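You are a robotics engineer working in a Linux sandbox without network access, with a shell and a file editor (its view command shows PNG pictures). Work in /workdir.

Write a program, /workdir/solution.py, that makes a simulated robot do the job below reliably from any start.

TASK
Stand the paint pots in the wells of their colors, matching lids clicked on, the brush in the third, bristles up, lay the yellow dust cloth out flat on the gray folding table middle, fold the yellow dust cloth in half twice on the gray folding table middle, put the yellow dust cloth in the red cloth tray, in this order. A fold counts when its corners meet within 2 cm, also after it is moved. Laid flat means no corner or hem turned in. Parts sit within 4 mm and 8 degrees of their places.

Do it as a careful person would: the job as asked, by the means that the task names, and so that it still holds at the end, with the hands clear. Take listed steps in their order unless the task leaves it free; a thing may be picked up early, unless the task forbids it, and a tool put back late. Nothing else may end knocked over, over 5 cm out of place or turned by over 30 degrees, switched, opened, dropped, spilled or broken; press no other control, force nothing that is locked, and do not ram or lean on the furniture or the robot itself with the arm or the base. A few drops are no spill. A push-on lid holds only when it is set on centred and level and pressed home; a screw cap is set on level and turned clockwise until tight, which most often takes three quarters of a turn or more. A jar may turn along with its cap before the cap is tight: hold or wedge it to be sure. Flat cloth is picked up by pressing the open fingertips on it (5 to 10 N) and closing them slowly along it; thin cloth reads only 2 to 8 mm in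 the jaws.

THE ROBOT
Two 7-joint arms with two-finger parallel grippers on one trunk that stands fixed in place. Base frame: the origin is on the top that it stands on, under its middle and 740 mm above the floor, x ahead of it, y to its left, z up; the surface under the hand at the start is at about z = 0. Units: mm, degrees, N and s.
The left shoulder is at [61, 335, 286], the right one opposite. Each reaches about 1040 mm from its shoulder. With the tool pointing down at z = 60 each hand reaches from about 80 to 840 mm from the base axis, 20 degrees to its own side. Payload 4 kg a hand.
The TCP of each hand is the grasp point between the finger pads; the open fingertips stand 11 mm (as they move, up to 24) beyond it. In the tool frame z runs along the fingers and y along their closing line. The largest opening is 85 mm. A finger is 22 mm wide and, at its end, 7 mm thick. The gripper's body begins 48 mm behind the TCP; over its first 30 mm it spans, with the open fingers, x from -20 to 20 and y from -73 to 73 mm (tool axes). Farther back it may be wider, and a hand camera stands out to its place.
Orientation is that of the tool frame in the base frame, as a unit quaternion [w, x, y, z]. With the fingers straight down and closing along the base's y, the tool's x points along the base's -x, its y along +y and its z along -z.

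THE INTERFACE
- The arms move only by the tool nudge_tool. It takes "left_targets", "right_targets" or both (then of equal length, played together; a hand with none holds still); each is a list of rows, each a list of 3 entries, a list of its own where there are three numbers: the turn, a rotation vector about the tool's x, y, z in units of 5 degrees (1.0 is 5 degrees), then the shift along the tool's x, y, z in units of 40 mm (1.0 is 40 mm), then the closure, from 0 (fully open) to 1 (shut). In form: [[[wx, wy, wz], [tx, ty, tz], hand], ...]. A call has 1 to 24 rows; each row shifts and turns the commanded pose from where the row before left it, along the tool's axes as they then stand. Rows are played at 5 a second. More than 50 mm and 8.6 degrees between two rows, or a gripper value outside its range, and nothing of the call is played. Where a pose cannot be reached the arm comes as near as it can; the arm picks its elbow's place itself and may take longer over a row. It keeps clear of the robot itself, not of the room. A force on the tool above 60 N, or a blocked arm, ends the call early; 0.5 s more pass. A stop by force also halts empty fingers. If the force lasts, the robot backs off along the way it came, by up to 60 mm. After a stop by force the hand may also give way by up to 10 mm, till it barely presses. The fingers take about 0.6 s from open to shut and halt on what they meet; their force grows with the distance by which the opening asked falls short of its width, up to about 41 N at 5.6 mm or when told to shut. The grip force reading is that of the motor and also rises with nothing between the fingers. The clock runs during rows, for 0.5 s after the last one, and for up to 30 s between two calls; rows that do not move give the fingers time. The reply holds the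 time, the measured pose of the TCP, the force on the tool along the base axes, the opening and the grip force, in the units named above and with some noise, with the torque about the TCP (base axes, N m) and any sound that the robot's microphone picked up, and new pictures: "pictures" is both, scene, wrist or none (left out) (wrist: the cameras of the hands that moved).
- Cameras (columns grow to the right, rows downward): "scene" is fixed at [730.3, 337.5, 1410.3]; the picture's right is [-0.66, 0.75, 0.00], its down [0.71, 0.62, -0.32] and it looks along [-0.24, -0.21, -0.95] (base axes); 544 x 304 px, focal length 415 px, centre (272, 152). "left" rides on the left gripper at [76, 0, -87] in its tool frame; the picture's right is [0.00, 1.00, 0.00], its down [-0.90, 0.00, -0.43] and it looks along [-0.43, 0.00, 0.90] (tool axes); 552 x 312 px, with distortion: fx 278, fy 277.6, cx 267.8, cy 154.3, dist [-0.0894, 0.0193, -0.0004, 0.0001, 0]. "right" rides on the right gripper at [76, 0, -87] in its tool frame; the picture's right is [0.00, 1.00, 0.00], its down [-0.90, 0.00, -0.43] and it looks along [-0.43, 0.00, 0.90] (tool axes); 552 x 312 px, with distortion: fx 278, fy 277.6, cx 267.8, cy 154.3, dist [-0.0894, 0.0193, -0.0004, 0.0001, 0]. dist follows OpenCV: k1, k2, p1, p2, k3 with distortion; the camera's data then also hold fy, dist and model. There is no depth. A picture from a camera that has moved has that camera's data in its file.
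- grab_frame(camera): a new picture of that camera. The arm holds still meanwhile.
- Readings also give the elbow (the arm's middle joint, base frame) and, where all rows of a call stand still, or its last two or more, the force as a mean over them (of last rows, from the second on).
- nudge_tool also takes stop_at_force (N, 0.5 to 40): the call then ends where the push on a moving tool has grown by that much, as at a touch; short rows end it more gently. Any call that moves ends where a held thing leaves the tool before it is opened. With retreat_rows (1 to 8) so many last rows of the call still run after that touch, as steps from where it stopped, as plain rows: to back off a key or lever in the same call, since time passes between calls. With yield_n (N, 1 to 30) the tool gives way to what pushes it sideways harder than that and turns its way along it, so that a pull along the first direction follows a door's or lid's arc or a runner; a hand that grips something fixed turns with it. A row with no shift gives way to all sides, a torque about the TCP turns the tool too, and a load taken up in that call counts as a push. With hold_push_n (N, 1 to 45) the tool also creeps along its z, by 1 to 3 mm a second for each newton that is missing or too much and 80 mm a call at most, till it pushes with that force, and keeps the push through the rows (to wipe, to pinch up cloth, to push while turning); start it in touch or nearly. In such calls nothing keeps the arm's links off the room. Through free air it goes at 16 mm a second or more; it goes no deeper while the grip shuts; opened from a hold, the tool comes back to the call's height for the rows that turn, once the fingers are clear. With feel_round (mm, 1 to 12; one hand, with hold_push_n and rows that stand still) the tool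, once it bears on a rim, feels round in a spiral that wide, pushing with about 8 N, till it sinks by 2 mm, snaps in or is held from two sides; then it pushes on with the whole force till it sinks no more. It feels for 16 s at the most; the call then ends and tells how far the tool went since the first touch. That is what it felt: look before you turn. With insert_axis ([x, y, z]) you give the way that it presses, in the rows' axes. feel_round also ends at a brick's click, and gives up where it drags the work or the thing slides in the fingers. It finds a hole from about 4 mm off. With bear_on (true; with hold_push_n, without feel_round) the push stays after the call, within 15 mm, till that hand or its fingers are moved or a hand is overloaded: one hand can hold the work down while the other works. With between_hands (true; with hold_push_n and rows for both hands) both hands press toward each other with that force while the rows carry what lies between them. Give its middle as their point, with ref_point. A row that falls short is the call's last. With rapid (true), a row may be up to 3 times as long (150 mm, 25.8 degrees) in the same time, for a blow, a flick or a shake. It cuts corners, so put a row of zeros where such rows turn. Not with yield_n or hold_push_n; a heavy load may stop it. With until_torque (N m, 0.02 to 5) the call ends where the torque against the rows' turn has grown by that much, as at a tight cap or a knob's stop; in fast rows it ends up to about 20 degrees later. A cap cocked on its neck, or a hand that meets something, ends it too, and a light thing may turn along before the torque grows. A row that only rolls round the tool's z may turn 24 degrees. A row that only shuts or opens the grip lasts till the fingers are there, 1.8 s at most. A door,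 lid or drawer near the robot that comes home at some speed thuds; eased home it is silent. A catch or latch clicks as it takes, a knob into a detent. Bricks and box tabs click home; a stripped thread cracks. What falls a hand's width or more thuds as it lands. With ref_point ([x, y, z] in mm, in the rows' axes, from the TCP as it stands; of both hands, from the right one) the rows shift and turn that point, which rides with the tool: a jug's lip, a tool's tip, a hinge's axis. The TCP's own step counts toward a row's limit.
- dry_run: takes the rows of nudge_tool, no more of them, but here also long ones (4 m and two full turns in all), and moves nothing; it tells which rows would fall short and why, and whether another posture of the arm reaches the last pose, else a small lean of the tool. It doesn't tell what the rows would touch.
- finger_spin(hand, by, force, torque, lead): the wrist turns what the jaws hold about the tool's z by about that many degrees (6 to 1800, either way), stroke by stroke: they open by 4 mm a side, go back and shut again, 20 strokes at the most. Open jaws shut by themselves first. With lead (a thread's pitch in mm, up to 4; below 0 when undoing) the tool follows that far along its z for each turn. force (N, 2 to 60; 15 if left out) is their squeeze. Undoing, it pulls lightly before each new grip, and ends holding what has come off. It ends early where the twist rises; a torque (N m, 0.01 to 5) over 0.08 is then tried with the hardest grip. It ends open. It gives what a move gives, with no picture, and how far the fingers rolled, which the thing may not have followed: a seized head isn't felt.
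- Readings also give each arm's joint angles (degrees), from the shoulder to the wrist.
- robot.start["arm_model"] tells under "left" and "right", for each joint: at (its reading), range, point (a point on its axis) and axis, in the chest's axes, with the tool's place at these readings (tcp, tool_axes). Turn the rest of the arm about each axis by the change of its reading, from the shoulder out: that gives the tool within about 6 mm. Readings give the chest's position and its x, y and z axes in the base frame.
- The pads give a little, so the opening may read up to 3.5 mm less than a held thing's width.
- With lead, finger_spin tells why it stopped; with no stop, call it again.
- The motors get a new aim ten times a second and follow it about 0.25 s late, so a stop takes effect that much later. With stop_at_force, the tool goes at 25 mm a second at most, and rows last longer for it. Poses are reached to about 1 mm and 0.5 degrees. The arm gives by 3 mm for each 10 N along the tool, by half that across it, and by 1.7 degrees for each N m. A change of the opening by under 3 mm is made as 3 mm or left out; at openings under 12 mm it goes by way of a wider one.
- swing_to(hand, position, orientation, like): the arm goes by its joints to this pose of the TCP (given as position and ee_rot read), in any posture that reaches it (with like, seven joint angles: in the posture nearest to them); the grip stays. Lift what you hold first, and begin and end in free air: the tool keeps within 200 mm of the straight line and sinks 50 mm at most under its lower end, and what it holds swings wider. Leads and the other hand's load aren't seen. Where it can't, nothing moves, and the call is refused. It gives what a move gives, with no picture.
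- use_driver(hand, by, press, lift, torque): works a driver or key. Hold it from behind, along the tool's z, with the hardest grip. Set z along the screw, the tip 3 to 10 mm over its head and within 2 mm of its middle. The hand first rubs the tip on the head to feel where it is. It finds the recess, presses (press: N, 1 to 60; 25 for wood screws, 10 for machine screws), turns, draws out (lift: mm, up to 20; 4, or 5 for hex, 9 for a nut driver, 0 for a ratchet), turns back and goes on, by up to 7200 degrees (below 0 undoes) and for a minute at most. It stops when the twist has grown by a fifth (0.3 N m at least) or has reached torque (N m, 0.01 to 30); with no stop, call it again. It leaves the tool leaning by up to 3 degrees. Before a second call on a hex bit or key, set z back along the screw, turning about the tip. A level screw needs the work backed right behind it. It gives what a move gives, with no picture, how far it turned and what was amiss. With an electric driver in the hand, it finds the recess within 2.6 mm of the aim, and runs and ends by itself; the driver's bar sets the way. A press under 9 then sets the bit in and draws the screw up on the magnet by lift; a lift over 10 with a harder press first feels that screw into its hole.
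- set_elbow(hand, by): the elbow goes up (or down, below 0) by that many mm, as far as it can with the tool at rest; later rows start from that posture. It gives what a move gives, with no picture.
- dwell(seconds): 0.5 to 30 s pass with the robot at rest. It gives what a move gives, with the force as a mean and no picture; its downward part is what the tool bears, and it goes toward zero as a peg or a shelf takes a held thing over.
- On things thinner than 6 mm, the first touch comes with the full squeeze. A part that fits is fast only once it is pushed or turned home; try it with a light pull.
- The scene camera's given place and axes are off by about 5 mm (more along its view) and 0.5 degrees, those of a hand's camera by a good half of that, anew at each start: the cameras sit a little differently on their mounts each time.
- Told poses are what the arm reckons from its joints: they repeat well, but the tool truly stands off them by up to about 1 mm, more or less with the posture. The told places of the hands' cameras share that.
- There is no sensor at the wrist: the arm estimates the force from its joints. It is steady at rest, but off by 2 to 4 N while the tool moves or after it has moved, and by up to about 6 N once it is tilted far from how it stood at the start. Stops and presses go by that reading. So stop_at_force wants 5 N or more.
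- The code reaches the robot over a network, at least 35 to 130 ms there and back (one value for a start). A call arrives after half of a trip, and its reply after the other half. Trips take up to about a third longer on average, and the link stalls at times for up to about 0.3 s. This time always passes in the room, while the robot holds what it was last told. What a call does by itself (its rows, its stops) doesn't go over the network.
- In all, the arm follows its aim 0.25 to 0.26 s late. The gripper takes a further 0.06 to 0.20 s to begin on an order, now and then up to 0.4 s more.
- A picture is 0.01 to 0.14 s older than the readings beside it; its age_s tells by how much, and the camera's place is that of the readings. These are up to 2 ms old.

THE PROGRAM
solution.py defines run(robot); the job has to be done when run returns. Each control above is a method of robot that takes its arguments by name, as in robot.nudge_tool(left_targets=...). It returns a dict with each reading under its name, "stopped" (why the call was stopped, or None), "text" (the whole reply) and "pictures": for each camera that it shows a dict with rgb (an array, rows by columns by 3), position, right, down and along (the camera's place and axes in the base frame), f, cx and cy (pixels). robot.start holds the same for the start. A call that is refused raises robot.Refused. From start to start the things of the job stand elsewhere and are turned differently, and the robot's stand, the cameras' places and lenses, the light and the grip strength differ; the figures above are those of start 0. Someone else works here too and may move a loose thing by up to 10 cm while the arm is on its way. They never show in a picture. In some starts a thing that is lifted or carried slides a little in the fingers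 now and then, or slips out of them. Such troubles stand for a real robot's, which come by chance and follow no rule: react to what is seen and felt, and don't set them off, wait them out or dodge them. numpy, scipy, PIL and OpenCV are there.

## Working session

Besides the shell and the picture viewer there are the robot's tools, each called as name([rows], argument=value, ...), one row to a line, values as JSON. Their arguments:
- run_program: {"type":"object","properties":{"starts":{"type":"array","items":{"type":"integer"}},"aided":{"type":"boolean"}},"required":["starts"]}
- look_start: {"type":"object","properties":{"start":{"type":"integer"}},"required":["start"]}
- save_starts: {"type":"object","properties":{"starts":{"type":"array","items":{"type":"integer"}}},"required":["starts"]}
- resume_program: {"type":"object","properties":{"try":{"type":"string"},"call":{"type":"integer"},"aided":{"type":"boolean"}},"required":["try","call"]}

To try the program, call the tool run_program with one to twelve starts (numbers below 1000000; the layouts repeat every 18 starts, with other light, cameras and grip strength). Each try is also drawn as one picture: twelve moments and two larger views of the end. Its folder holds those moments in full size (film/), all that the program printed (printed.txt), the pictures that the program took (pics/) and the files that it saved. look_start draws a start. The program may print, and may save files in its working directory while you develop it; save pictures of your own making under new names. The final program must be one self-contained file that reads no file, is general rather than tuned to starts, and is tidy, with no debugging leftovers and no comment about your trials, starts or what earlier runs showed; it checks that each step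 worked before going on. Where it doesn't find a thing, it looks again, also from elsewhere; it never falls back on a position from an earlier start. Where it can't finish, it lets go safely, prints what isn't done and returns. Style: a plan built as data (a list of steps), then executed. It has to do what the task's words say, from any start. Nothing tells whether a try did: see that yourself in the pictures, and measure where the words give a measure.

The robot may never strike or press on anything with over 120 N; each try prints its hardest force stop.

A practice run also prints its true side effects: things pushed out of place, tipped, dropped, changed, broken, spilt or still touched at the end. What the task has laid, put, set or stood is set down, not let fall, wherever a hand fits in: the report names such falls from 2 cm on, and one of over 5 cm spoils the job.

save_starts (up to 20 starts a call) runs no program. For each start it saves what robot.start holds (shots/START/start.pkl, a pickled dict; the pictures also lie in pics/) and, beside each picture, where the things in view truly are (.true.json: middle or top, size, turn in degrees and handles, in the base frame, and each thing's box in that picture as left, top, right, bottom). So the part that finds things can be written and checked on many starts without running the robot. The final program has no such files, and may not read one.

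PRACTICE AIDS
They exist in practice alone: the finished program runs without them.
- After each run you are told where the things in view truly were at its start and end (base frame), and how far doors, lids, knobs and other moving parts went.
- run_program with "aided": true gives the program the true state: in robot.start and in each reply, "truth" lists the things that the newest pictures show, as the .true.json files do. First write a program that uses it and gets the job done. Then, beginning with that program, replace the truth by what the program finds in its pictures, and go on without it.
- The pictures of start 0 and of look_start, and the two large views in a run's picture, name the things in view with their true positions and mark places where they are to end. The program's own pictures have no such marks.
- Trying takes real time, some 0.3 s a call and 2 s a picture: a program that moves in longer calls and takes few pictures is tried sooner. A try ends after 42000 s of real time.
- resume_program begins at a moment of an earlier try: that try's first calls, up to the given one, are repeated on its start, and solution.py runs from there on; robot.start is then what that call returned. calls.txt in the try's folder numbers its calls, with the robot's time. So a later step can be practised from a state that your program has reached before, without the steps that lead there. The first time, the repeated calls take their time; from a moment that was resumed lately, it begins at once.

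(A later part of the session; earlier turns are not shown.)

```bash
cd /workdir; cat src/b_plan.py
```

```text
# ---------------------------------------------------------------- rehearsing a motion

FORBIDDEN = 100.0               # the cost from which a way is not gone
SAFE_HEIGHT = 130.0             # fingertips this high pass over all that stands on the table
SWING_HEIGHT = 180.0            # and from this height they do so in a swing, which may sink

# Balls that cover the hand, in the tool's axes: x, y when shut, y gained for each mm of opening, z, radius.
FINGER_BALLS = np.array([(x, s * y, s * 0.5, z, r) for s in (-1, 1) for x, y, z, r in (
    (-6, 3, -5, 5), (6, 3, -5, 5), (-5, 5, -18, 7), (5, 5, -18, 7), (0, 9, -32, 11), (0, 16, -48, 15))])
PALM_BALLS = np.array([(0, -41, -0.14, -68, 22), (0, 41, 0.14, -68, 22), (0, 0, 0, -75, 28), (0, 0, 0, -115, 44),
                       (0, 0, 0, -160, 46), (0, 0, 0, -210, 46), (0, 0, 0, -260, 48), (0, 0, 0, -310, 54),
                       (78, 0, 0, -97, 33), (45, 0, 0, -120, 30)])
HAND_BALLS = np.vstack([FINGER_BALLS, PALM_BALLS])
COLUMN_HEIGHTS = np.arange(30.0, 300, 50)
BALL_RADII = np.r_[HAND_BALLS[:, 4], [48.0] * 4, [54.0] * 6, [52.0] * len(COLUMN_HEIGHTS)]
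OUTER = slice(0, len(HAND_BALLS))
COARSE = np.r_[4, 10, len(FINGER_BALLS):len(BALL_RADII)]
COARSE_RADII = BALL_RADII[COARSE] + np.r_[18, 18, [0] * (len(COARSE) - 2)]
DRIFT_RADII = COARSE_RADII + 16 * (COARSE >= len(HAND_BALLS))       # an elbow's place is less sure than a hand's
# The robot's own middle: its foot, the plate on it, the mast and the head.
TRUNK_BALLS = np.array([(0, 0, 15, 54), (45, 0, 98, 36), (0, 0, 98, 40), (-50, 0, 98, 40), (-100, 0, 98, 45)]
                       + [(-0.27 * z, 0, 100 + z, 32) for z in range(40, 800, 45)] + [(-220, 0, 950, 130)], float)


def hand_balls(poses):
    opening = poses[..., 6, None]
    z = HAND_BALLS[:, 3] + (np.arange(len(HAND_BALLS)) < len(FINGER_BALLS)) * tip_reach(opening)
    local = np.stack([HAND_BALLS[:, 0] + 0 * z, HAND_BALLS[:, 1] + HAND_BALLS[:, 2] * opening, z], -1)
    return poses[..., None, :3] + local @ np.swapaxes(axes_of(poses), -1, -2)


def arm_balls(model, poses, points):
    shoulder, elbow, wrist = (points[..., i, None, :] for i in (1, 3, 5))
    column = np.c_[np.tile(model.foot[:2], (len(COLUMN_HEIGHTS), 1)), COLUMN_HEIGHTS]
    return np.concatenate([hand_balls(poses),
                           wrist + (elbow - wrist) * np.linspace(0.2, 0.8, 4)[:, None],
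                           elbow + (shoulder - elbow) * np.linspace(0, 0.85, 6)[:, None],
                           np.broadcast_to(column, poses.shape[:-1] + column.shape)], -2)


def subdivided(rows, parts):
    """Rows along the second axis, with each step between them cut into so many parts."""
    steps = [rows[:, :-1] + np.diff(rows, axis=1) * i / parts for i in range(1, parts + 1)]
    return np.concatenate([rows[:, :1], np.stack(steps, 2).reshape(len(rows), -1, *rows.shape[2:])], 1)


def gap_between(a, a_radii, b, b_radii):
    """The least gap between two sets of balls, over all leading axes."""
    square = (a ** 2).sum(-1)[..., :, None] + (b ** 2).sum(-1)[..., None, :] - 2 * a @ np.swapaxes(b, -1, -2)
    return (np.sqrt(np.maximum(square, 0)) - a_radii[:, None] - b_radii).min((-1, -2))


def block(a, b, radius, height):
    """Something that stands on the table: a line in the plane, a radius round it, and its height."""
    return np.array([a[0], a[1], b[0], b[1], radius, height], float)


def table_top(left_edge):
    return block((-1e4, left_edge - 1e5), (1e4, left_edge - 1e5), 1e5, 0)


def plan_gap(xy, blocks):
    """How far each point lies from each block's outline, seen from above."""
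    start, line = blocks[:, :2], blocks[:, 2:4] - blocks[:, :2]
    offset = np.asarray(xy)[..., None, :2] - start
    along = np.clip((offset * line).sum(-1) / np.maximum((line ** 2).sum(-1), 1e-9), 0, 1)
    return np.linalg.norm(offset - along[..., None] * line, axis=-1) - blocks[:, 4]


def block_gap(balls, radii, blocks):
    if not len(blocks):
        return np.full(balls.shape[:-2], 1e3)
    blocks = np.array(blocks)
    side, above = plan_gap(balls, blocks), balls[..., 2, None] - blocks[:, 5]
    gap = np.hypot(np.maximum(side, 0), np.maximum(above, 0)) + np.minimum(np.maximum(side, above), 0)
    return (gap - radii[:, None]).min((-1, -2))


def squeeze(margin, hard, easy):
    """A cost that is nothing with an easy margin, 1 at the hard limit and forbidding beyond it."""
    short = np.maximum(easy - margin, 0) / (easy - hard)
    return np.where(margin < hard, FORBIDDEN * short, short ** 2)


def tightest(margins, hard, easy, leaving=False):
    """The cost of the least margin along the second axis. A way may leave a place that is too tight."""
    return squeeze(margins.min(1) + leaving * np.maximum(hard + 3 - margins[:, 0], 0), hard, easy)


LEANS = np.array([[(x, y) for y in range(-40, 41, 8)] for x in range(-32, 33, 8)], float)


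def lean_strains(hand, tips, leans):
    """How hard it comes to the arm to have its fingertips at each place with each of that place's leans."""
    angle = np.radians(np.linalg.norm(leans, axis=-1, keepdims=True))
    back = np.concatenate([-np.radians(leans) * np.sinc(angle / np.pi), np.cos(angle)], -1)
    arm = tips[:, None, None] + back * (WRIST_TO_TCP + 24) - hand.model.shoulder
    span, aside = np.linalg.norm(arm, axis=-1), np.linalg.norm(arm[..., :2], axis=-1)
    trunk = gap_between(tips[:, None, None, None] + back[..., None, :] * np.array([[110.0], [220.0], [330.0]]),
                        np.full(3, 52.0), TRUNK_BALLS[:9, :3], TRUNK_BALLS[:9, 3])
    return sum((np.maximum(short, 0) / scale) ** 2 for short, scale in (
        (280 - span, 14), (span - 695, 14), (190 - aside, 40), (35 - trunk, 12), (angle[..., 0] - 0.72, 0.03)))


def easy_leans(tips, wishes):
    """For each hand and place of its fingertips, a lean near the wished one that keeps the arm at ease.

    Hands that are near each other splay apart, and lean alike along the line between them."""
    first, last = (tips[hand][:, :2] for hand in (list(tips)[0], list(tips)[-1]))
    span = np.linalg.norm(last - first, axis=1)[:, None, None, None]
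    line = np.where(span > 1, (last - first)[:, None, None] / np.maximum(span, 1), [1.0, 0.0])
    grid = LEANS[..., :1] * line + LEANS[..., 1:] * line[..., ::-1] * [-1, 1]
    costs, splays = {}, {}
    for hand, side in zip(tips, (1, -1)):
        splays[hand] = line * side * np.clip((160 - span) / 6, 0, 12) * (span > 1)
        costs[hand] = lean_strains(hand, tips[hand], grid + splays[hand]) \
            + ((grid - wishes[:, None, None]) ** 2).sum(-1) / 15 ** 2
    shared = sum(cost.min(2, keepdims=True) for cost in costs.values())
    leans = {}
    for hand, cost in costs.items():
        cost = np.where(span[..., 0] < 200, cost - cost.min(2, keepdims=True) + shared, cost)
        weight = np.exp(-4 * (cost - cost.min((1, 2), keepdims=True)))[..., None]
        leans[hand] = (weight * grid).sum((1, 2)) / weight.sum((1, 2)) + splays[hand][:, 0, 0]
    return leans


class Rehearsal:
    """Ways that one hand might go, each a list of key poses, tried on the arm's model."""

    def __init__(self, hand, ways, blocks, steps=3, from_here=False):
        self.ways = np.array(ways)
        model, poses = hand.model, subdivided(self.ways, steps)
        q = np.tile(hand.joints, (len(ways), 1)) if from_here else model.upright(poses[:, 0])
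        joints, points, misses = [], [], []
        for i in range(poses.shape[1]):
            q, at, miss = model.follow(q, poses[:, i], 6)
            joints.append(q), points.append(at), misses.append(miss)
        joints, points = np.degrees(np.stack(joints, 1)), np.stack(points, 1)
        self.swivel = swivel(points)
        balls = arm_balls(model, *[subdivided(rows, 4 if from_here else 1) for rows in (poses, points)])
        self.balls, hand_only = balls[:, :, COARSE], (balls[:, :, OUTER], BALL_RADII[OUTER])
        self.trunk_gap = gap_between(self.balls, DRIFT_RADII, TRUNK_BALLS[:, :3], TRUNK_BALLS[:, 3])
        own, palm = len(BALL_RADII) - len(COLUMN_HEIGHTS) - 1, len(FINGER_BALLS)
        cost = functools.partial(tightest, leaving=from_here)
        self.parts = {
            "reach": squeeze(-np.max(misses, 0), -6.0, -2.0),
            "joints": cost(np.minimum(joints - model.limits[:, 0], model.limits[:, 1] - joints),
                           np.array([8, 8, 8, 2.5, 8, 3, 7]), np.array([40, 30, 60, 14, 50, 15, 35])).sum(1),
            "posture": (np.minimum(joints[:, int(from_here):, 1].min(1), 0) / 16) ** 2 + (self.swivel.max(1) / 40) ** 2,
            "trunk": cost(self.trunk_gap, 8, 35),
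            "column": cost(gap_between(*hand_only, balls[:, :, own:], BALL_RADII[own:]), 15, 45),
            "things": 3 * cost(block_gap(*hand_only, blocks[1:]), 1.5, 14),
            "table": cost(block_gap(balls[:, :, palm:own], BALL_RADII[palm:own], blocks[:1]), 6, 20)}
        self.cost = sum(self.parts.values())

    def clear_of(self, balls):
        return tightest(gap_between(self.balls, COARSE_RADII, balls, COARSE_RADII), 10, 45)


class Body:
    """The robot's controls."""

    def __init__(self, robot):
        self.robot = robot
        self.left, self.right = self.hands = [Hand(side, robot.start) for side in ("left", "right")]
        self.reply = robot.start
        self.heard, self.row_reached = "", 0
        self.table = table_top(1e4)
        self.things = lambda: []

    def blocks(self):
        """The table's top and then all that stands on it."""
        return [self.table] + self.things()

    def other(self, hand):
        return self.right if hand is self.left else self.left

    def take(self, reply):
        self.reply = reply
        self.heard += reply["text"]
        for hand in self.hands:
            hand.read(reply)
        return reply["stopped"]

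    @staticmethod
    def row(a, b):
        axes = axes_of(a)
        spin = Rotation.from_matrix(axes.T @ axes_of(b)).as_rotvec(degrees=True) / 5
        return [spin.tolist(), (axes.T @ (b[:3] - a[:3]) / 40).tolist(), float(np.clip(1 - b[6] / FULL_OPEN, 0, 1))]

    def rows_at_ease(self, path, first):
        """How many rows of a path, from this one on, can be played before an elbow has drifted far, or near the robot."""
        rows = {hand: np.array(path.rows[hand][first:first + 25]) for hand in path.hands}
        if not any(len(poses) > 2 and rows_between(poses.min(0), poses.max(0)) > 1.2 for poses in rows.values()):
            return 24
        trials = [Rehearsal(hand, [poses[::2]], [self.table], 1, True) for hand, poses in rows.items()]
        between = gap_between(trials[0].balls, COARSE_RADII, trials[1].balls, COARSE_RADII) if len(trials) == 2 else math.inf
        astray = [(trial.swivel > 50) | (trial.swivel > 14) & (np.minimum(trial.trunk_gap, between + 12)[:, ::4] < 18)
                  for trial in trials]
        return min([24, *2 * np.flatnonzero(np.any(astray, 0)) - 2])

    def play(self, path, **options):
        """Plays a path; tells why it stopped early, or None."""
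        first, count = 0, len(path.rows[path.hands[0]]) - 1
        while first < count:
            length = 24 if options else self.rows_at_ease(path, first)
            if length < 3:
                self.raise_elbows(path.hands, 9)
                length = max(3, self.rows_at_ease(path, first))
            rows = {hand: path.rows[hand][first:first + length + 1] for hand in path.hands}
            targets = {hand.side + "_targets": [self.row(a, b) for a, b in zip(poses, poses[1:])]
                       for hand, poses in rows.items()}
            stopped = self.take(self.robot.nudge_tool(**targets, **options))
            for hand, poses in rows.items():
                hand.aim = poses[-1]
                if stopped or "hold_push_n" in options or rows_between(hand.aim, hand.pose, 1.6, 1.0) > 1:
                    down = axes_of(hand.pose)[:, 2]
                    load = -float(hand.force @ down)
                    hand.aim = moved(hand.pose, opening=hand.aim[6])
                    hand.aim[:3] += down * GIVE * (load if load > 4 and not stopped else 0)
            if stopped:
                row = re.search(r"row (\d+)", stopped)
                self.row_reached = min(count, first + (int(row.group(1)) if row else length))
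                return stopped
            first += length
        return None

    def play_out(self, path):
        """Plays a path to its end, also where the cloth leaves a hand on the way; tells whether it did leave."""
        stopped, left = self.play(path), False
        while stopped:
            if "left the tool" not in stopped:
                raise Trouble(f"the way is barred: {stopped}")
            rest = [path.rows[hand][self.row_reached:] for hand in path.hands]
            path, left = Path(*path.hands).through(rest, 130), True
            stopped = self.play(path)
        return left

    def rate(self, ways):
        """The cost of each way. Both hands go the ways of the same number together; a hand with none rests."""
        trials = [Rehearsal(hand, ways.get(hand, [[self.rest_pose(hand)]]), self.blocks()) for hand in self.hands]
        return trials[0].cost + trials[1].cost + 2 * trials[0].clear_of(trials[1].balls)

    def polish(self, ways, stiffness, rounds=5, count=36):
        """Searches at random for leans that make these ways easier; the fingertips keep their places.

        For each key, the stiffness is the cost of ten degrees; the first key keeps its lean. Gives the cost and the ways."""
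        random = np.random.default_rng(0)
        tips = {hand: np.array([np.r_[tip_of(p), p[3:]] for p in way]) for hand, way in ways.items()}
        places = np.linspace(0, 4, len(stiffness))[:, None]
        blend = np.maximum(0, 1 - abs(places - np.arange(1, 5)))
        blend[1:, 0] = np.maximum(blend[1:, 0], places[1:, 0] < 1)
        best, spread = np.zeros((len(ways), 4, 2)), 9.0
        for _ in range(rounds):
            shape = (count,) + best.shape
            draws = best + spread * (random.normal(size=shape) * 0.6 + random.normal(size=(count, 1, 4, 2)) * 0.7) \
                * (random.random((count, 1, 4, 1)) < 0.7)
            draws[0] = best
            offsets = np.zeros((count, len(ways), len(stiffness), 7))
            offsets[..., 4:6] = blend @ draws
            tried = {hand: by_tips(keys + offsets[:, i]) for i, (hand, keys) in enumerate(tips.items())}
            costs = self.rate(tried) + ((offsets / 10) ** 2).sum((1, 3)) @ stiffness
            i = np.argmin(costs)
            best, spread = draws[i], spread * (0.9 if costs[i] > FORBIDDEN else 0.6)
        return float(costs[i]), {hand: keys[i] for hand, keys in tried.items()}

    def swing(self, hand, goal):
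        """Goes by the joints to this pose, with the elbow up; tells what hindered it, or None."""
        if tip_of(hand.aim)[2] < SWING_HEIGHT - 10:
            self.play(Path(hand).up(SWING_HEIGHT - tip_of(hand.aim)[2]))
        x, y, z, w = Rotation.from_matrix(axes_of(goal)).as_quat()
        like = np.degrees(hand.model.upright(goal[None])[0])
        try:
            stopped = self.take(self.robot.swing_to(hand=hand.side, position=goal[:3].tolist(),
                                                    orientation=[w, x, y, z], like=like.tolist()))
        except self.robot.Refused as refusal:
            return str(refusal)
        hand.aim = moved(hand.pose, opening=hand.aim[6])
        return stopped

    def rest_pose(self, hand):
        return pose((410, 450) if hand is self.left else (420, -350), 260, 5, opening=hand.aim[6])

    def routes(self, hand, goal):
        """Ways of five keys from where the hand is to the goal: at once, early or late, over the top or by the side."""
        start, rest = hand.aim, self.rest_pose(hand)
        quarters = [start + (goal - start) * i / 4 for i in range(5)]
        bow = np.outer([0, 0.8, 1, 0.8, 0], np.eye(7)[2] * 90)
        out = np.outer([0, 0.8, 1, 0.8, 0], np.r_[heading(hand.outward(quarters[2])) * 110, np.zeros(5)])
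        rest[3] = quarters[2][3]
        ways = np.array([quarters, quarters + bow, quarters + out, quarters + out + bow,
                         [start, quarters[2], goal, goal, goal], [start, start, start, quarters[2], goal],
                         [start, rest, rest, rest, goal], [start, rest, goal, goal, goal]])
        lengths = [sum(rows_between(a, b) for a, b in zip(way, way[1:])) for way in ways]
        return ways, np.array(lengths) / 25 + [0, 0.1, 0.1, 0.2, 0.3, 0.3, 0.3, 0.3]

    def best_route(self, goals):
        """The best routes of the left and the right hand to their goals, and their cost."""
        routes = [self.routes(hand, goals[hand]) for hand in self.hands]
        trials = [Rehearsal(hand, ways, self.blocks(), from_here=True) for hand, (ways, _) in zip(self.hands, routes)]
        left, right = (trial.cost + extra for trial, (_, extra) in zip(trials, routes))
        gaps = gap_between(trials[0].balls[:, :, None], COARSE_RADII, trials[1].balls.swapaxes(0, 1), COARSE_RADII)
        total = left[:, None] + right + 2 * tightest(gaps, 8, 45, True)
        i, j = np.unravel_index(np.argmin(total), total.shape)
        return (routes[0][0][i], routes[1][0][j]), float(total[i, j])

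    def route(self, goals):
        """The best routes to the goals, and their cost; a hand with no goal gives way if it must."""
        ways, cost = self.best_route({hand: goals.get(hand, hand.aim) for hand in self.hands})
        if len(goals) == 1 and cost > 2:
            aside = self.best_route({hand: goals.get(hand, self.rest_pose(hand)) for hand in self.hands})
            ways, cost = min((ways, cost), (aside[0], aside[1] + 0.5), key=lambda choice: choice[1])
        return ways, cost

    def go(self, ways):
        moving = {hand: way for hand, way in zip(self.hands, ways) if np.ptp(way, axis=0).max() > 1e-6}
        return self.play(Path(*moving).through(moving.values())) if moving else None

    def draw_near(self, goals):
        """Goes a part of the way and sets the elbows right there, since they drift on long ways; tells whether it could."""
        for shares in ((1, 0.7), (0.7, 1), (0.7, 0.7), (1, 0), (0, 1), (0.4, 0.4)):
            ways, cost = self.best_route({hand: hand.aim + (goals.get(hand, hand.aim) - hand.aim) * share
                                          for hand, share in zip(self.hands, shares)})
            if cost < 8:
                stopped = self.go(ways)
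                self.raise_elbows(self.hands, 9)
                return not stopped
        return False

    def travel(self, goals):
        """Takes the hands through free air to these poses."""
        low = [hand for hand in goals if tip_of(hand.aim)[2] < SAFE_HEIGHT - 25
               and np.linalg.norm((hand.aim - goals[hand])[:3]) > 45]
        if low:
            self.play(Path(*low).to(*[moved(hand.aim, dz=SAFE_HEIGHT - tip_of(hand.aim)[2]) for hand in low]))
        self.raise_elbows(goals, 28)
        ways, cost = self.route(goals)
        if cost >= FORBIDDEN and self.draw_near(goals):
            ways, cost = self.route(goals)
        stopped = self.go(ways) if cost < FORBIDDEN else self.swing_round(goals)
        if not stopped and not self.arrived(goals):
            stopped = self.swing_round(goals) or (None if self.arrived(goals) else "an arm fell short")
        if stopped:
            raise Trouble(f"the way is barred: {stopped}")

    def raise_elbows(self, hands, drift):
        """Brings back up the elbows that have swung sideways by more than so many degrees."""
        for hand in hands:
            if hand.swivel > drift:
                with contextlib.suppress(self.robot.Refused):
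                    self.take(self.robot.set_elbow(hand=hand.side, by=150))

    def arrived(self, goals):
        """Whether the hands are at their goals, with the arms at ease."""
        self.raise_elbows(goals, 13)
        return all(rows_between(hand.pose, goal, 12, 5) < 1 and hand.swivel < 40 for hand, goal in goals.items())

    def swing_round(self, goals):
        """Reaches the goals by the joints and by way of the rest poses, where no straight route serves."""
        for hand in sorted(self.hands, key=lambda hand: -hand.sign * hand.aim[1]):
            if rows_between(hand.aim, self.rest_pose(hand)) > 0.5 or hand.swivel > 25:
                self.swing(hand, self.rest_pose(hand))
        ways, cost = self.best_route({hand: goals.get(hand, hand.aim) for hand in self.hands})
        if cost < FORBIDDEN:
            return self.go(ways)
        for hand, goal in goals.items():
            stopped = self.swing(hand, moved(goal, dz=max(0.0, SWING_HEIGHT - tip_of(goal)[2])))
            if stopped:
                return stopped
        return self.play(Path(*goals).to(*goals.values()))
```

```bash
cd /workdir; cat ev3.sh; ls runs | sed 's/_start.*//' | sort | uniq -c | tr '\n' ' '
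```

```text
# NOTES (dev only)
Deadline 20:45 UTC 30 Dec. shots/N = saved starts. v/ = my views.
#!/bin/bash
run=$1; shift
for s in "$@"; do echo "== $s L$((s%18))"; grep -E "^(EV|PRINT|CRASH)" runs/${run}_start$s/log.txt | sed 's/^EV //' | grep -vE "^[0-9]+ (glide|pat|drag) |^stow" | awk '/ pinch /{sub(/ \|.*/,"")} /change_span/{printf "   %s %s", $4, $6; getline; } {print}' | sed -E 's/ open [0-9.]+ top/ t/; s/ cost / $/; s/ span / s/; s/ z \[[-0-9,]*\]//; s/ 0[123]:[0-9]{3}//g; s/ [12][23]:[0-9]{3}//g; s/ +\|/|/; s/ +$//' | cut -c1-150; done
      1 002       1 003       4 004      12 005      12 006      12 007       1 008       1 009      12 010      12 011      12 012      12 013      12 014      12 015      12 016      12 017      12 018      12 019      12 020      12 021      12 022      12 023      12 024      12 025      12 026      12 027 
```

```bash
cd /workdir; ./ev3.sh 027 83 85 86 87 89 90
```

```text
== 83 L11
165 see [238,171,172,173] w44.9 c30.8| n33 t 61
180 pinch [2.1 0. ] rl o40 2@34 3@34 s243 $12 at [270 180] c-30
185 put_back
194 see [198,179,170,224] w51.8 c37.6| n36 t 58
215 pinch [2.4 5.1] rl o40 3@34 1@35 s304 $21 at [270 120] c-30
   324 20282 see [48,252,397,228] w29.3 c28.4| n41 t 39
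302 pinch [1.5 2.7] lr o40 1@11 0@33 s187 $7 at [290 150] c75
307 put_back
317 see [71,241,392,230] w23.2 c31.9| n44 t 41
335 pinch [2.7 7.5] lr o40 2@32 3@35 s243 $11 at [290 150] c-105
   255 12379 see [327,275,325,271] w4.2 c4.6| n49 t 11
402 pinch [2.4 2.4] rl o40 2@34 3@35 s243 $14 at [270 180] c-30
   263 20443 see [332,274,332,272] w3.4 c3.8| n54 t 9
460 pinch F1 [2.4 2.4] rl o46  s243 $4 at [270 120] c-15
460 wings [[[136,138],[141,144]],[[143,144],[144,144]]]| n56 t 40
   243 -0478 see [280,168,277,170] w2.2 c10.5| n58 t 17 03:5 12:14
PRINT fold the cloth in half: the first fold is not true
487 see [279,166,277,170] w2.1 c10.1| n60 t 17 03:5 12:14
501 pinch [2.1] r o36 1@135 s0 $0 at [260 180] c-150
528 see [285,145,325,125] w18.2 c26.8| n63 t 38 01:57
548 pinch [2.4 2.4] rl o40 1@59 2@37 s304 $17 at [270 150] c-30
   320 16588 see [290,107,312,241] w25.8 c31.3| n68 t 29 01:94
608 pinch [2.7 2.1] lr o40 2@34 0@41 s191 $15 at [290 150] c-105
   211 20645 see [271,194,192,184] w90.6 c23.7| n72 t 38
669 pinch [2.4 0. ] rl o40 0@35 1@10 s243 $12 at [270 180] c-30
674 put_back
682 see [269,208,186,181] w88.6 c24.7| n75 t 37
702 pinch [2.7 2.1] rl o40 0@32 1@40 s191 $14 at [210  90] c-60
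   191 0743 see [340,252,307,279] w12.0 c6.7| n80 t 17
765 pinch [2.7 2.7] lr o40 2@34 3@35 s243 $13 at [250  60] c90
   255 12801 see [333,266,328,278] w2.2 c13.3| n85 t 9
810 smooth_corners
816 see [333,269,329,277] w2.4 c11.9| n87 t 8
840 pinch [2.7 2.7] lr o40 2@34 3@34 s243 $12 at [250  60] c90
   263 20879 see [332,269,328,276] w1.8 c12.8| n92 t 8
888 smooth_corners
894 see [330,269,330,276] w2.0 c12.9| n94 t 7
CAP
== 85 L13
166 see [208,188,218,131] w24.6 c33.9| n35 t 53
188 pinch [1.9 2.9] rl o40 2@56 3@34 s191 $5 at [270  50] c-45
   211 20233 see [330,273,333,267] w2.4 c3.1| n40 t 7
254 pinch F1 [2.9 2.6] rl o46  s240 $2 at [270  20] c-30
254 wings [[[138,138],[137,138]],[[143,143],[147,148]]]| n42 t 42
   240 -0274 see [273,170,275,167] w1.3 c4.0| n44 t 13 03:2 12:5
313 see [273,166,277,165] w1.2 c2.1| n45 t 7 03:2 12:5
331 pinch F2 [4.8 6.7] lr o85  s133 $2 at [270  50] c-75
331 wings [[[97,98],[97,97]],[[95,95],[95,95]]]| n47 t 57 03:2 12:5
   133 -0348 see [169,144,171,128] w3.9 c3.1| n49 t 28 SPREAD 20 T[0, 1] OB,IT,OT-IB [[16,2],[-2,-1],[-3,-4]]
PRINT fold the cloth in half again: the second fold is not true
359 see [170,144,168,126] w3.7 c3.3| n51 t 28 SPREAD 20 T[0, 1] OB,IT,OT-IB [[16,2],[-2,-1],[-3,-4]]
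370 pinch [6.7] l o36 1@79 s0 $0 at [280  50] c-120
392 see [328,213,261,155] w41.0 c45.1| n54 t 27
411 pinch [3.5 2.9] rl o40 2@80 3@35 s243 $9 at [270 -40] c60
   242 -1464 see [287,148,353,119] w28.8 c37.2| n59 t 35 01:45
481 pinch [3.8 2.6] rl o40 1@28 2@54 s304 $8 at [290  50] c-45
   324 20519 see [287,201,345,162] w21.2 c22.8| n64 t 27 23:39
534 pinch [2.6 2.6] lr o40 0@34 1@56 s243 $7 at [250  20] c-75
   234 -9575 see [311,115,306,167] w17.0 c24.9| n68 t 36 12:94
596 pinch [4.8 1.9] rl o40 1@59 2@64 s191 $11 at [290  50] c60
   207 16644 see [266,250,272,201] w37.1 c44.6| n73 t 42
663 pinch [4.8 2.9] lr o40 2@31 3@33 s243 $6 at [270  20] c-90
   227 -16692 see [318,255,336,273] w9.9 c14.4| n77 t 16
708 pinch [2.9 2.9] rl o40 3@35 0@34 s304 $6 at [310  50] c-45
   316 12772 see [325,269,338,272] w17.3 c18.2| n83 t 21
787 pinch [2.6 2.9] rl o40 0@36 1@36 s243 $7 at [310  50] c30
   255 12824 see [332,272,332,276] w2.8 c4.3| n88 t 7
843 pinch F1 [2.9 2.9] lr o46  s244 $3 at [270  50] c30
843 wings [[[146,149],[144,144]],[[140,143],[140,142]]]| n90 t 42
   244 -0867 see [277,169,276,168] w1.7 c3.7| n92 t 11 03:8 12:2
CAP
== 86 L14
173 see [176,188,251,99] w32.2 c41.0| n34 t 71
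192 pinch [2.4 4. ] rl o40 3@34 0@48 s191 $12 at [230  70] c-45
   191 0230 see [228,192,315,235] w90.8 c81.9| n39 t 45
254 pinch [2.4 2.8] lr o40 2@31 3@33 s243 $9 at [230 100] c105
   243 0295 see [331,268,319,271] w4.9 c6.3| n44 t 14
312 pinch [2.8 2.8] rl o40 0@34 1@34 s243 $8 at [230 100] c-45
   259 16349 see [331,276,329,274] w2.3 c2.8| n49 t 7
372 pinch F1 [2.4 2.4] rl o46  s245 $4 at [240  70] c-15
372 wings [[[139,139],[141,143]],[[144,144],[144,146]]]| n51 t 41
   245 -0393 see [279,171,278,167] w1.4 c6.4| n53 t 13 03:4 12:2
434 see [279,167,278,165] w2.0 c3.0| n54 t 8 03:4 12:2
462 pinch F2 [4.  5.2] rl o85  s134 $2 at [240 130] c-105
462 wings [[[93,94],[106,107]],[[101,101],[106,110]]]| n56 t 56 03:9 12:22
468 put_back
480 see [271,164,253,169] w3.0 c6.9| n57 t 23 03:9 12:13
PRINT fold the cloth in half again: the first fold is not true
490 see [271,165,253,167] w2.9 c6.4| n59 t 23 03:9 12:13
513 pinch [2.  2.8] lr o36 1@31 3@32 s235 $19 at [270  40] c60
   255 20563 see [335,278,298,269] w28.0 c27.0| n63 t 26
586 pinch [2.4 2.8] rl o40 1@35 2@35 s304 $16 at [250 100] c-45
   321 17628 see [333,272,337,274] w2.4 c2.5| n69 t 7
651 pinch F1 [2.8 2.8] lr o46  s243 $14 at [240  70] c-90
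651 wings [[[141,142],[130,142]],[[141,145],[146,150]]]| n71 t 42
   243 -0680 see [281,169,269,169] w2.7 c5.7| n74 t 10 03:6 12:3
730 see [280,167,270,167] w1.7 c4.5| n76 t 10 03:7 12:3
PRINT press the crease: the first fold is not true
743 see [280,167,270,167] w2.1 c4.6| n78 t 10 03:7 12:3
763 pinch [2.4 2.8] lr o36 1@33 0@32 s235 $11 at [270  40] c60
   255 20814 see [334,273,334,276] w2.2 c2.3| n83 t 7
833 pinch F1 [2.8 2.4] lr o46  s245 $4 at [280 130] c15
833 wings [[[144,145],[144,145]],[[140,141],[144,147]]]| n85 t 41
   245 -0853 see [283,171,277,166] w1.9 c4.8| n87 t 13 03:7 12:11
PRINT fold the cloth in half: the first fold is not true
863 see [283,170,277,165] w1.6 c4.0| n89 t 13 03:7 12:11
878 pinch [3.6 2.4] lr o36 3@33 2@33 s235 $16 at [270  70] c-105
   255 20CAP
== 87 L15
162 see [226,149,235,109] w54.2 c28.1| n33 t 73
190 pinch [2.7 2.7] rl o40 2@33 3@33 s243 $14 at [210 120] c-45
   227 -16228 see [290,248,299,238] w10.6 c11.7| n38 t 36
251 pinch [2.7 2.4] rl o40 2@36 3@34 s243 $13 at [210 120] c-45
   247 4292 see [334,276,333,271] w1.9 c3.1| n43 t 8
309 pinch F1 [2.4 2.4] rl o46  s243 $9 at [280 180] c-15
309 wings [[[136,138],[133,134]],[[144,145],[144,145]]]| n45 t 43
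   243 -0331 see [277,170,276,170] w0.9 c3.3| n47 t 12 03:3 12:3
369 see [276,168,275,166] w0.8 c3.6| n48 t 5 03:2 12:3
398 pinch F2 [5.3 3.6] rl o85  s135 $5 at [220 150] c-60
398 wings [[[92,93],[90,90]],[[97,98],[98,99]]]| n50 t 57 03:2 12:7
   135 -0467 see [168,138,174,142] w1.2 c2.7| n52 t 34 SPREAD 15 T[0, 1] OB,IT,OT-IB [[8,7],[-5,1],[-2,-2]]
502 see [168,140,167,137] w1.6 c3.8| n54 t 33 SPREAD 15 T[0, 1]
left the tool drag<g<slide_to_edge
515 see [167,141,167,137] w1.8 c4.2| n55 t 32 SPREAD 15 T[0, 1]
left the tool drag<g<slide_to_edge
531 see [167,141,165,136] w2.8 c3.0| n56 t 32 SPREAD 16 T[0, 1]
553 gapes False 0.044| n60 t 257 SPREAD 16 T[0, 1]
568 see [162,137,170,141] w2.1 c3.1| n63 t 32 SPREAD 10 T[0, 1]
PRINT all done
== 89 L17
PRINT cream pot: the cream pot is not where it was
179 see [208,155,247,201] w75.3 c81.7| n38 t 69
202 pinch [2.3 2.3] rl o40 2@34 3@34 s243 $11 at [230 100] c-60
   255 12255 see [328,277,332,268] w1.7 c4.4| n43 t 8
277 pinch F1 [2.7 2.7] rl o46  s243 $3 at [270  70] c-15
277 wings [[[142,143],[138,139]],[[145,145],[145,145]]]| n45 t 41
   243 -0294 see [276,171,274,168] w2.2 c5.0| n47 t 13 03:2 12:4
332 see [275,168,274,165] w1.7 c5.0| n48 t 5 03:2 12:4
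359 pinch F2 [4.4 4.4] rl o85  s135 $2 at [250  70] c60
359 wings [[[98,99],[92,93]],[[98,98],[97,97]]]| n50 t 55 03:4 12:6
   135 -0383 see [169,135,173,144] w4.9 c8.7| n53 t 27 SPREAD 16 T[0, 1] OB,IT,OT-IB [[10,-3],[-6,2],[2,2]]
412 see [170,135,171,147] w3.8 c8.8| n55 t 27 SPREAD 17 T[0, 1]
426 see [166,135,174,148] w4.5 c8.7| n56 t 27 SPREAD 18 T[0, 1]
447 gapes True 0.078| n60 t 253 SPREAD 17 T[0, 1]
PRINT put the cloth in the tray: a corner of the folded cloth is not in the fingers
470 see [98,142,146,90] w17.9 c23.1| n62 t 43 SPREAD 33 T[0, 1]
left the tool rise_to<pinch<g
492 pinch [0.  2.3] rl o40 1@79 0@85 s243 $8 at [250 100] c-45
497 put_back
509 see [88,138,167,120] w19.7 c24.3| n65 t 36 SPREAD 35 T[0, 1]
532 pinch [2.3 3.6] rl o40 0@120 1@12 s111 $10 at [270  40] c60
   111 -0565 see [186,92,170,197] w20.4 c29.5| n69 t 42 12:14 23:36 13:25
588 pinch [5.2 2.3] rl o40 3@100 0@33 s243 $7 at [230 100] c-60
   259 16632 see [278,138,266,278] w29.0 c28.8| n74 t 32
648 pinch [2.3 2.3] lr o40 3@37 2@36 s191 $8 at [290  70] c75
   211 20696 see [326,262,330,279] w3.3 c19.5| n79 t 22
714 pinch [2.3 2.3] lr o40 2@34 1@34 s304 $22 at [290 160] c135
   323 19760 see [334,272,333,273] w2.0 c19.2| n85 t 22
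777 pinch [2.1 2.3] lr o40 1@37 0@34 s243 $11 at [290  70] c-105
   263 20811 see [327,277,333,273] w5.2 c19.9| n90 t 21
827 pinch [2.3 2.3] rl o40 1@36 0@33 s243 $10 at [250 100] c-45
   255 12863 see [332,274,326,272] w3.4 c21.3| n95 t 21
886 pinch [2.3 2.3] rl o40 1@34 0@33 s243 $6 at [250 100] c-45
   263 20CAP
== 90 L0
164 see [202,183,214,106] w30.9 c29.8| n33 t 61
184 pinch [2.3 2.9] rl o40 2@26 3@35 s243 $8 at [230 100] c-45
left the tool hang<glide<g
   263 20232 see [316,147,269,140] w35.1 c41.7| n38 t 37 01:74
247 pinch [3.9 2.9] rl o40 2@32 3@38 s243 $13 at [230 100] c-45
   235 -8289 see [322,263,246,280] w23.3 c32.4| n43 t 25
312 pinch [2.1 2.3] lr o40 0@33 1@34 s225 $10 at [230  40] c90
   241 16351 see [334,270,319,275] w5.2 c6.9| n48 t 11
369 pinch [2.3 2.9] lr o40 2@34 3@35 s243 $13 at [250 130] c-60
   263 20424 see [332,275,330,272] w2.5 c3.0| n53 t 6
447 pinch F1 [2.3 2.3] rl o46  s244 $3 at [240  70] c-15
447 wings [[[139,140],[137,138]],[[140,140],[142,145]]]| n55 t 41
   244 -0477 see [275,170,279,162] w2.1 c3.0| n57 t 14 03:4 12:5
PRINT fold the cloth in half: the first fold is not true
489 see [275,169,278,162] w1.5 c3.6| n59 t 14 03:4 12:5
506 pinch [4.4 2.3] lr o36 0@38 2@33 s235 $21 at [230  40] c90
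511 put_back
521 see [277,165,276,162] w2.4 c6.3| n62 t 18 03:4 12:23
536 pinch [2.1] r o38 3@140 s0 $1 at [240 100] c90
564 see [309,131,271,172] w28.1 c26.8| n65 t 48 23:97
581 pinch [2.3 2.1] rl o40 3@41 0@45 s191 $8 at [230 100] c-45
   183 -8614 see [333,260,267,276] w8.2 c14.1| n70 t 24
636 pinch [2.9 1.6] rl o40 3@36 0@34 s243 $7 at [230 100] c-45
   263 20675 see [326,265,267,268] w12.9 c17.6| n74 t 29
698 pinch [2.9 2.3] lr o40 1@33 2@131 s191 $12 at [270  70] c60
   198 7739 see [268,270,318,273] w39.7 c60.3| n79 t 32
755 pinch [2.3 2.3] rl o40 0@32 1@34 s243 $7 at [230 100] c-45
   259 16792 see [334,275,330,267] w1.4 c3.5| n84 t 9
815 pinch F1 [2.3 2.3] rl o46  s241 $4 at [240  70] c-15
815 wings [[[142,145],[139,142]],[[145,146],[146,149]]]| n86 t 42
   241 -0834 see [274,169,276,170] w1.4 c2.9| n88 t 13 03:6 12:2
875 see [274,167,276,166] w2.1 c2.6| n89 t 9 03:6 12:2
CAP
```

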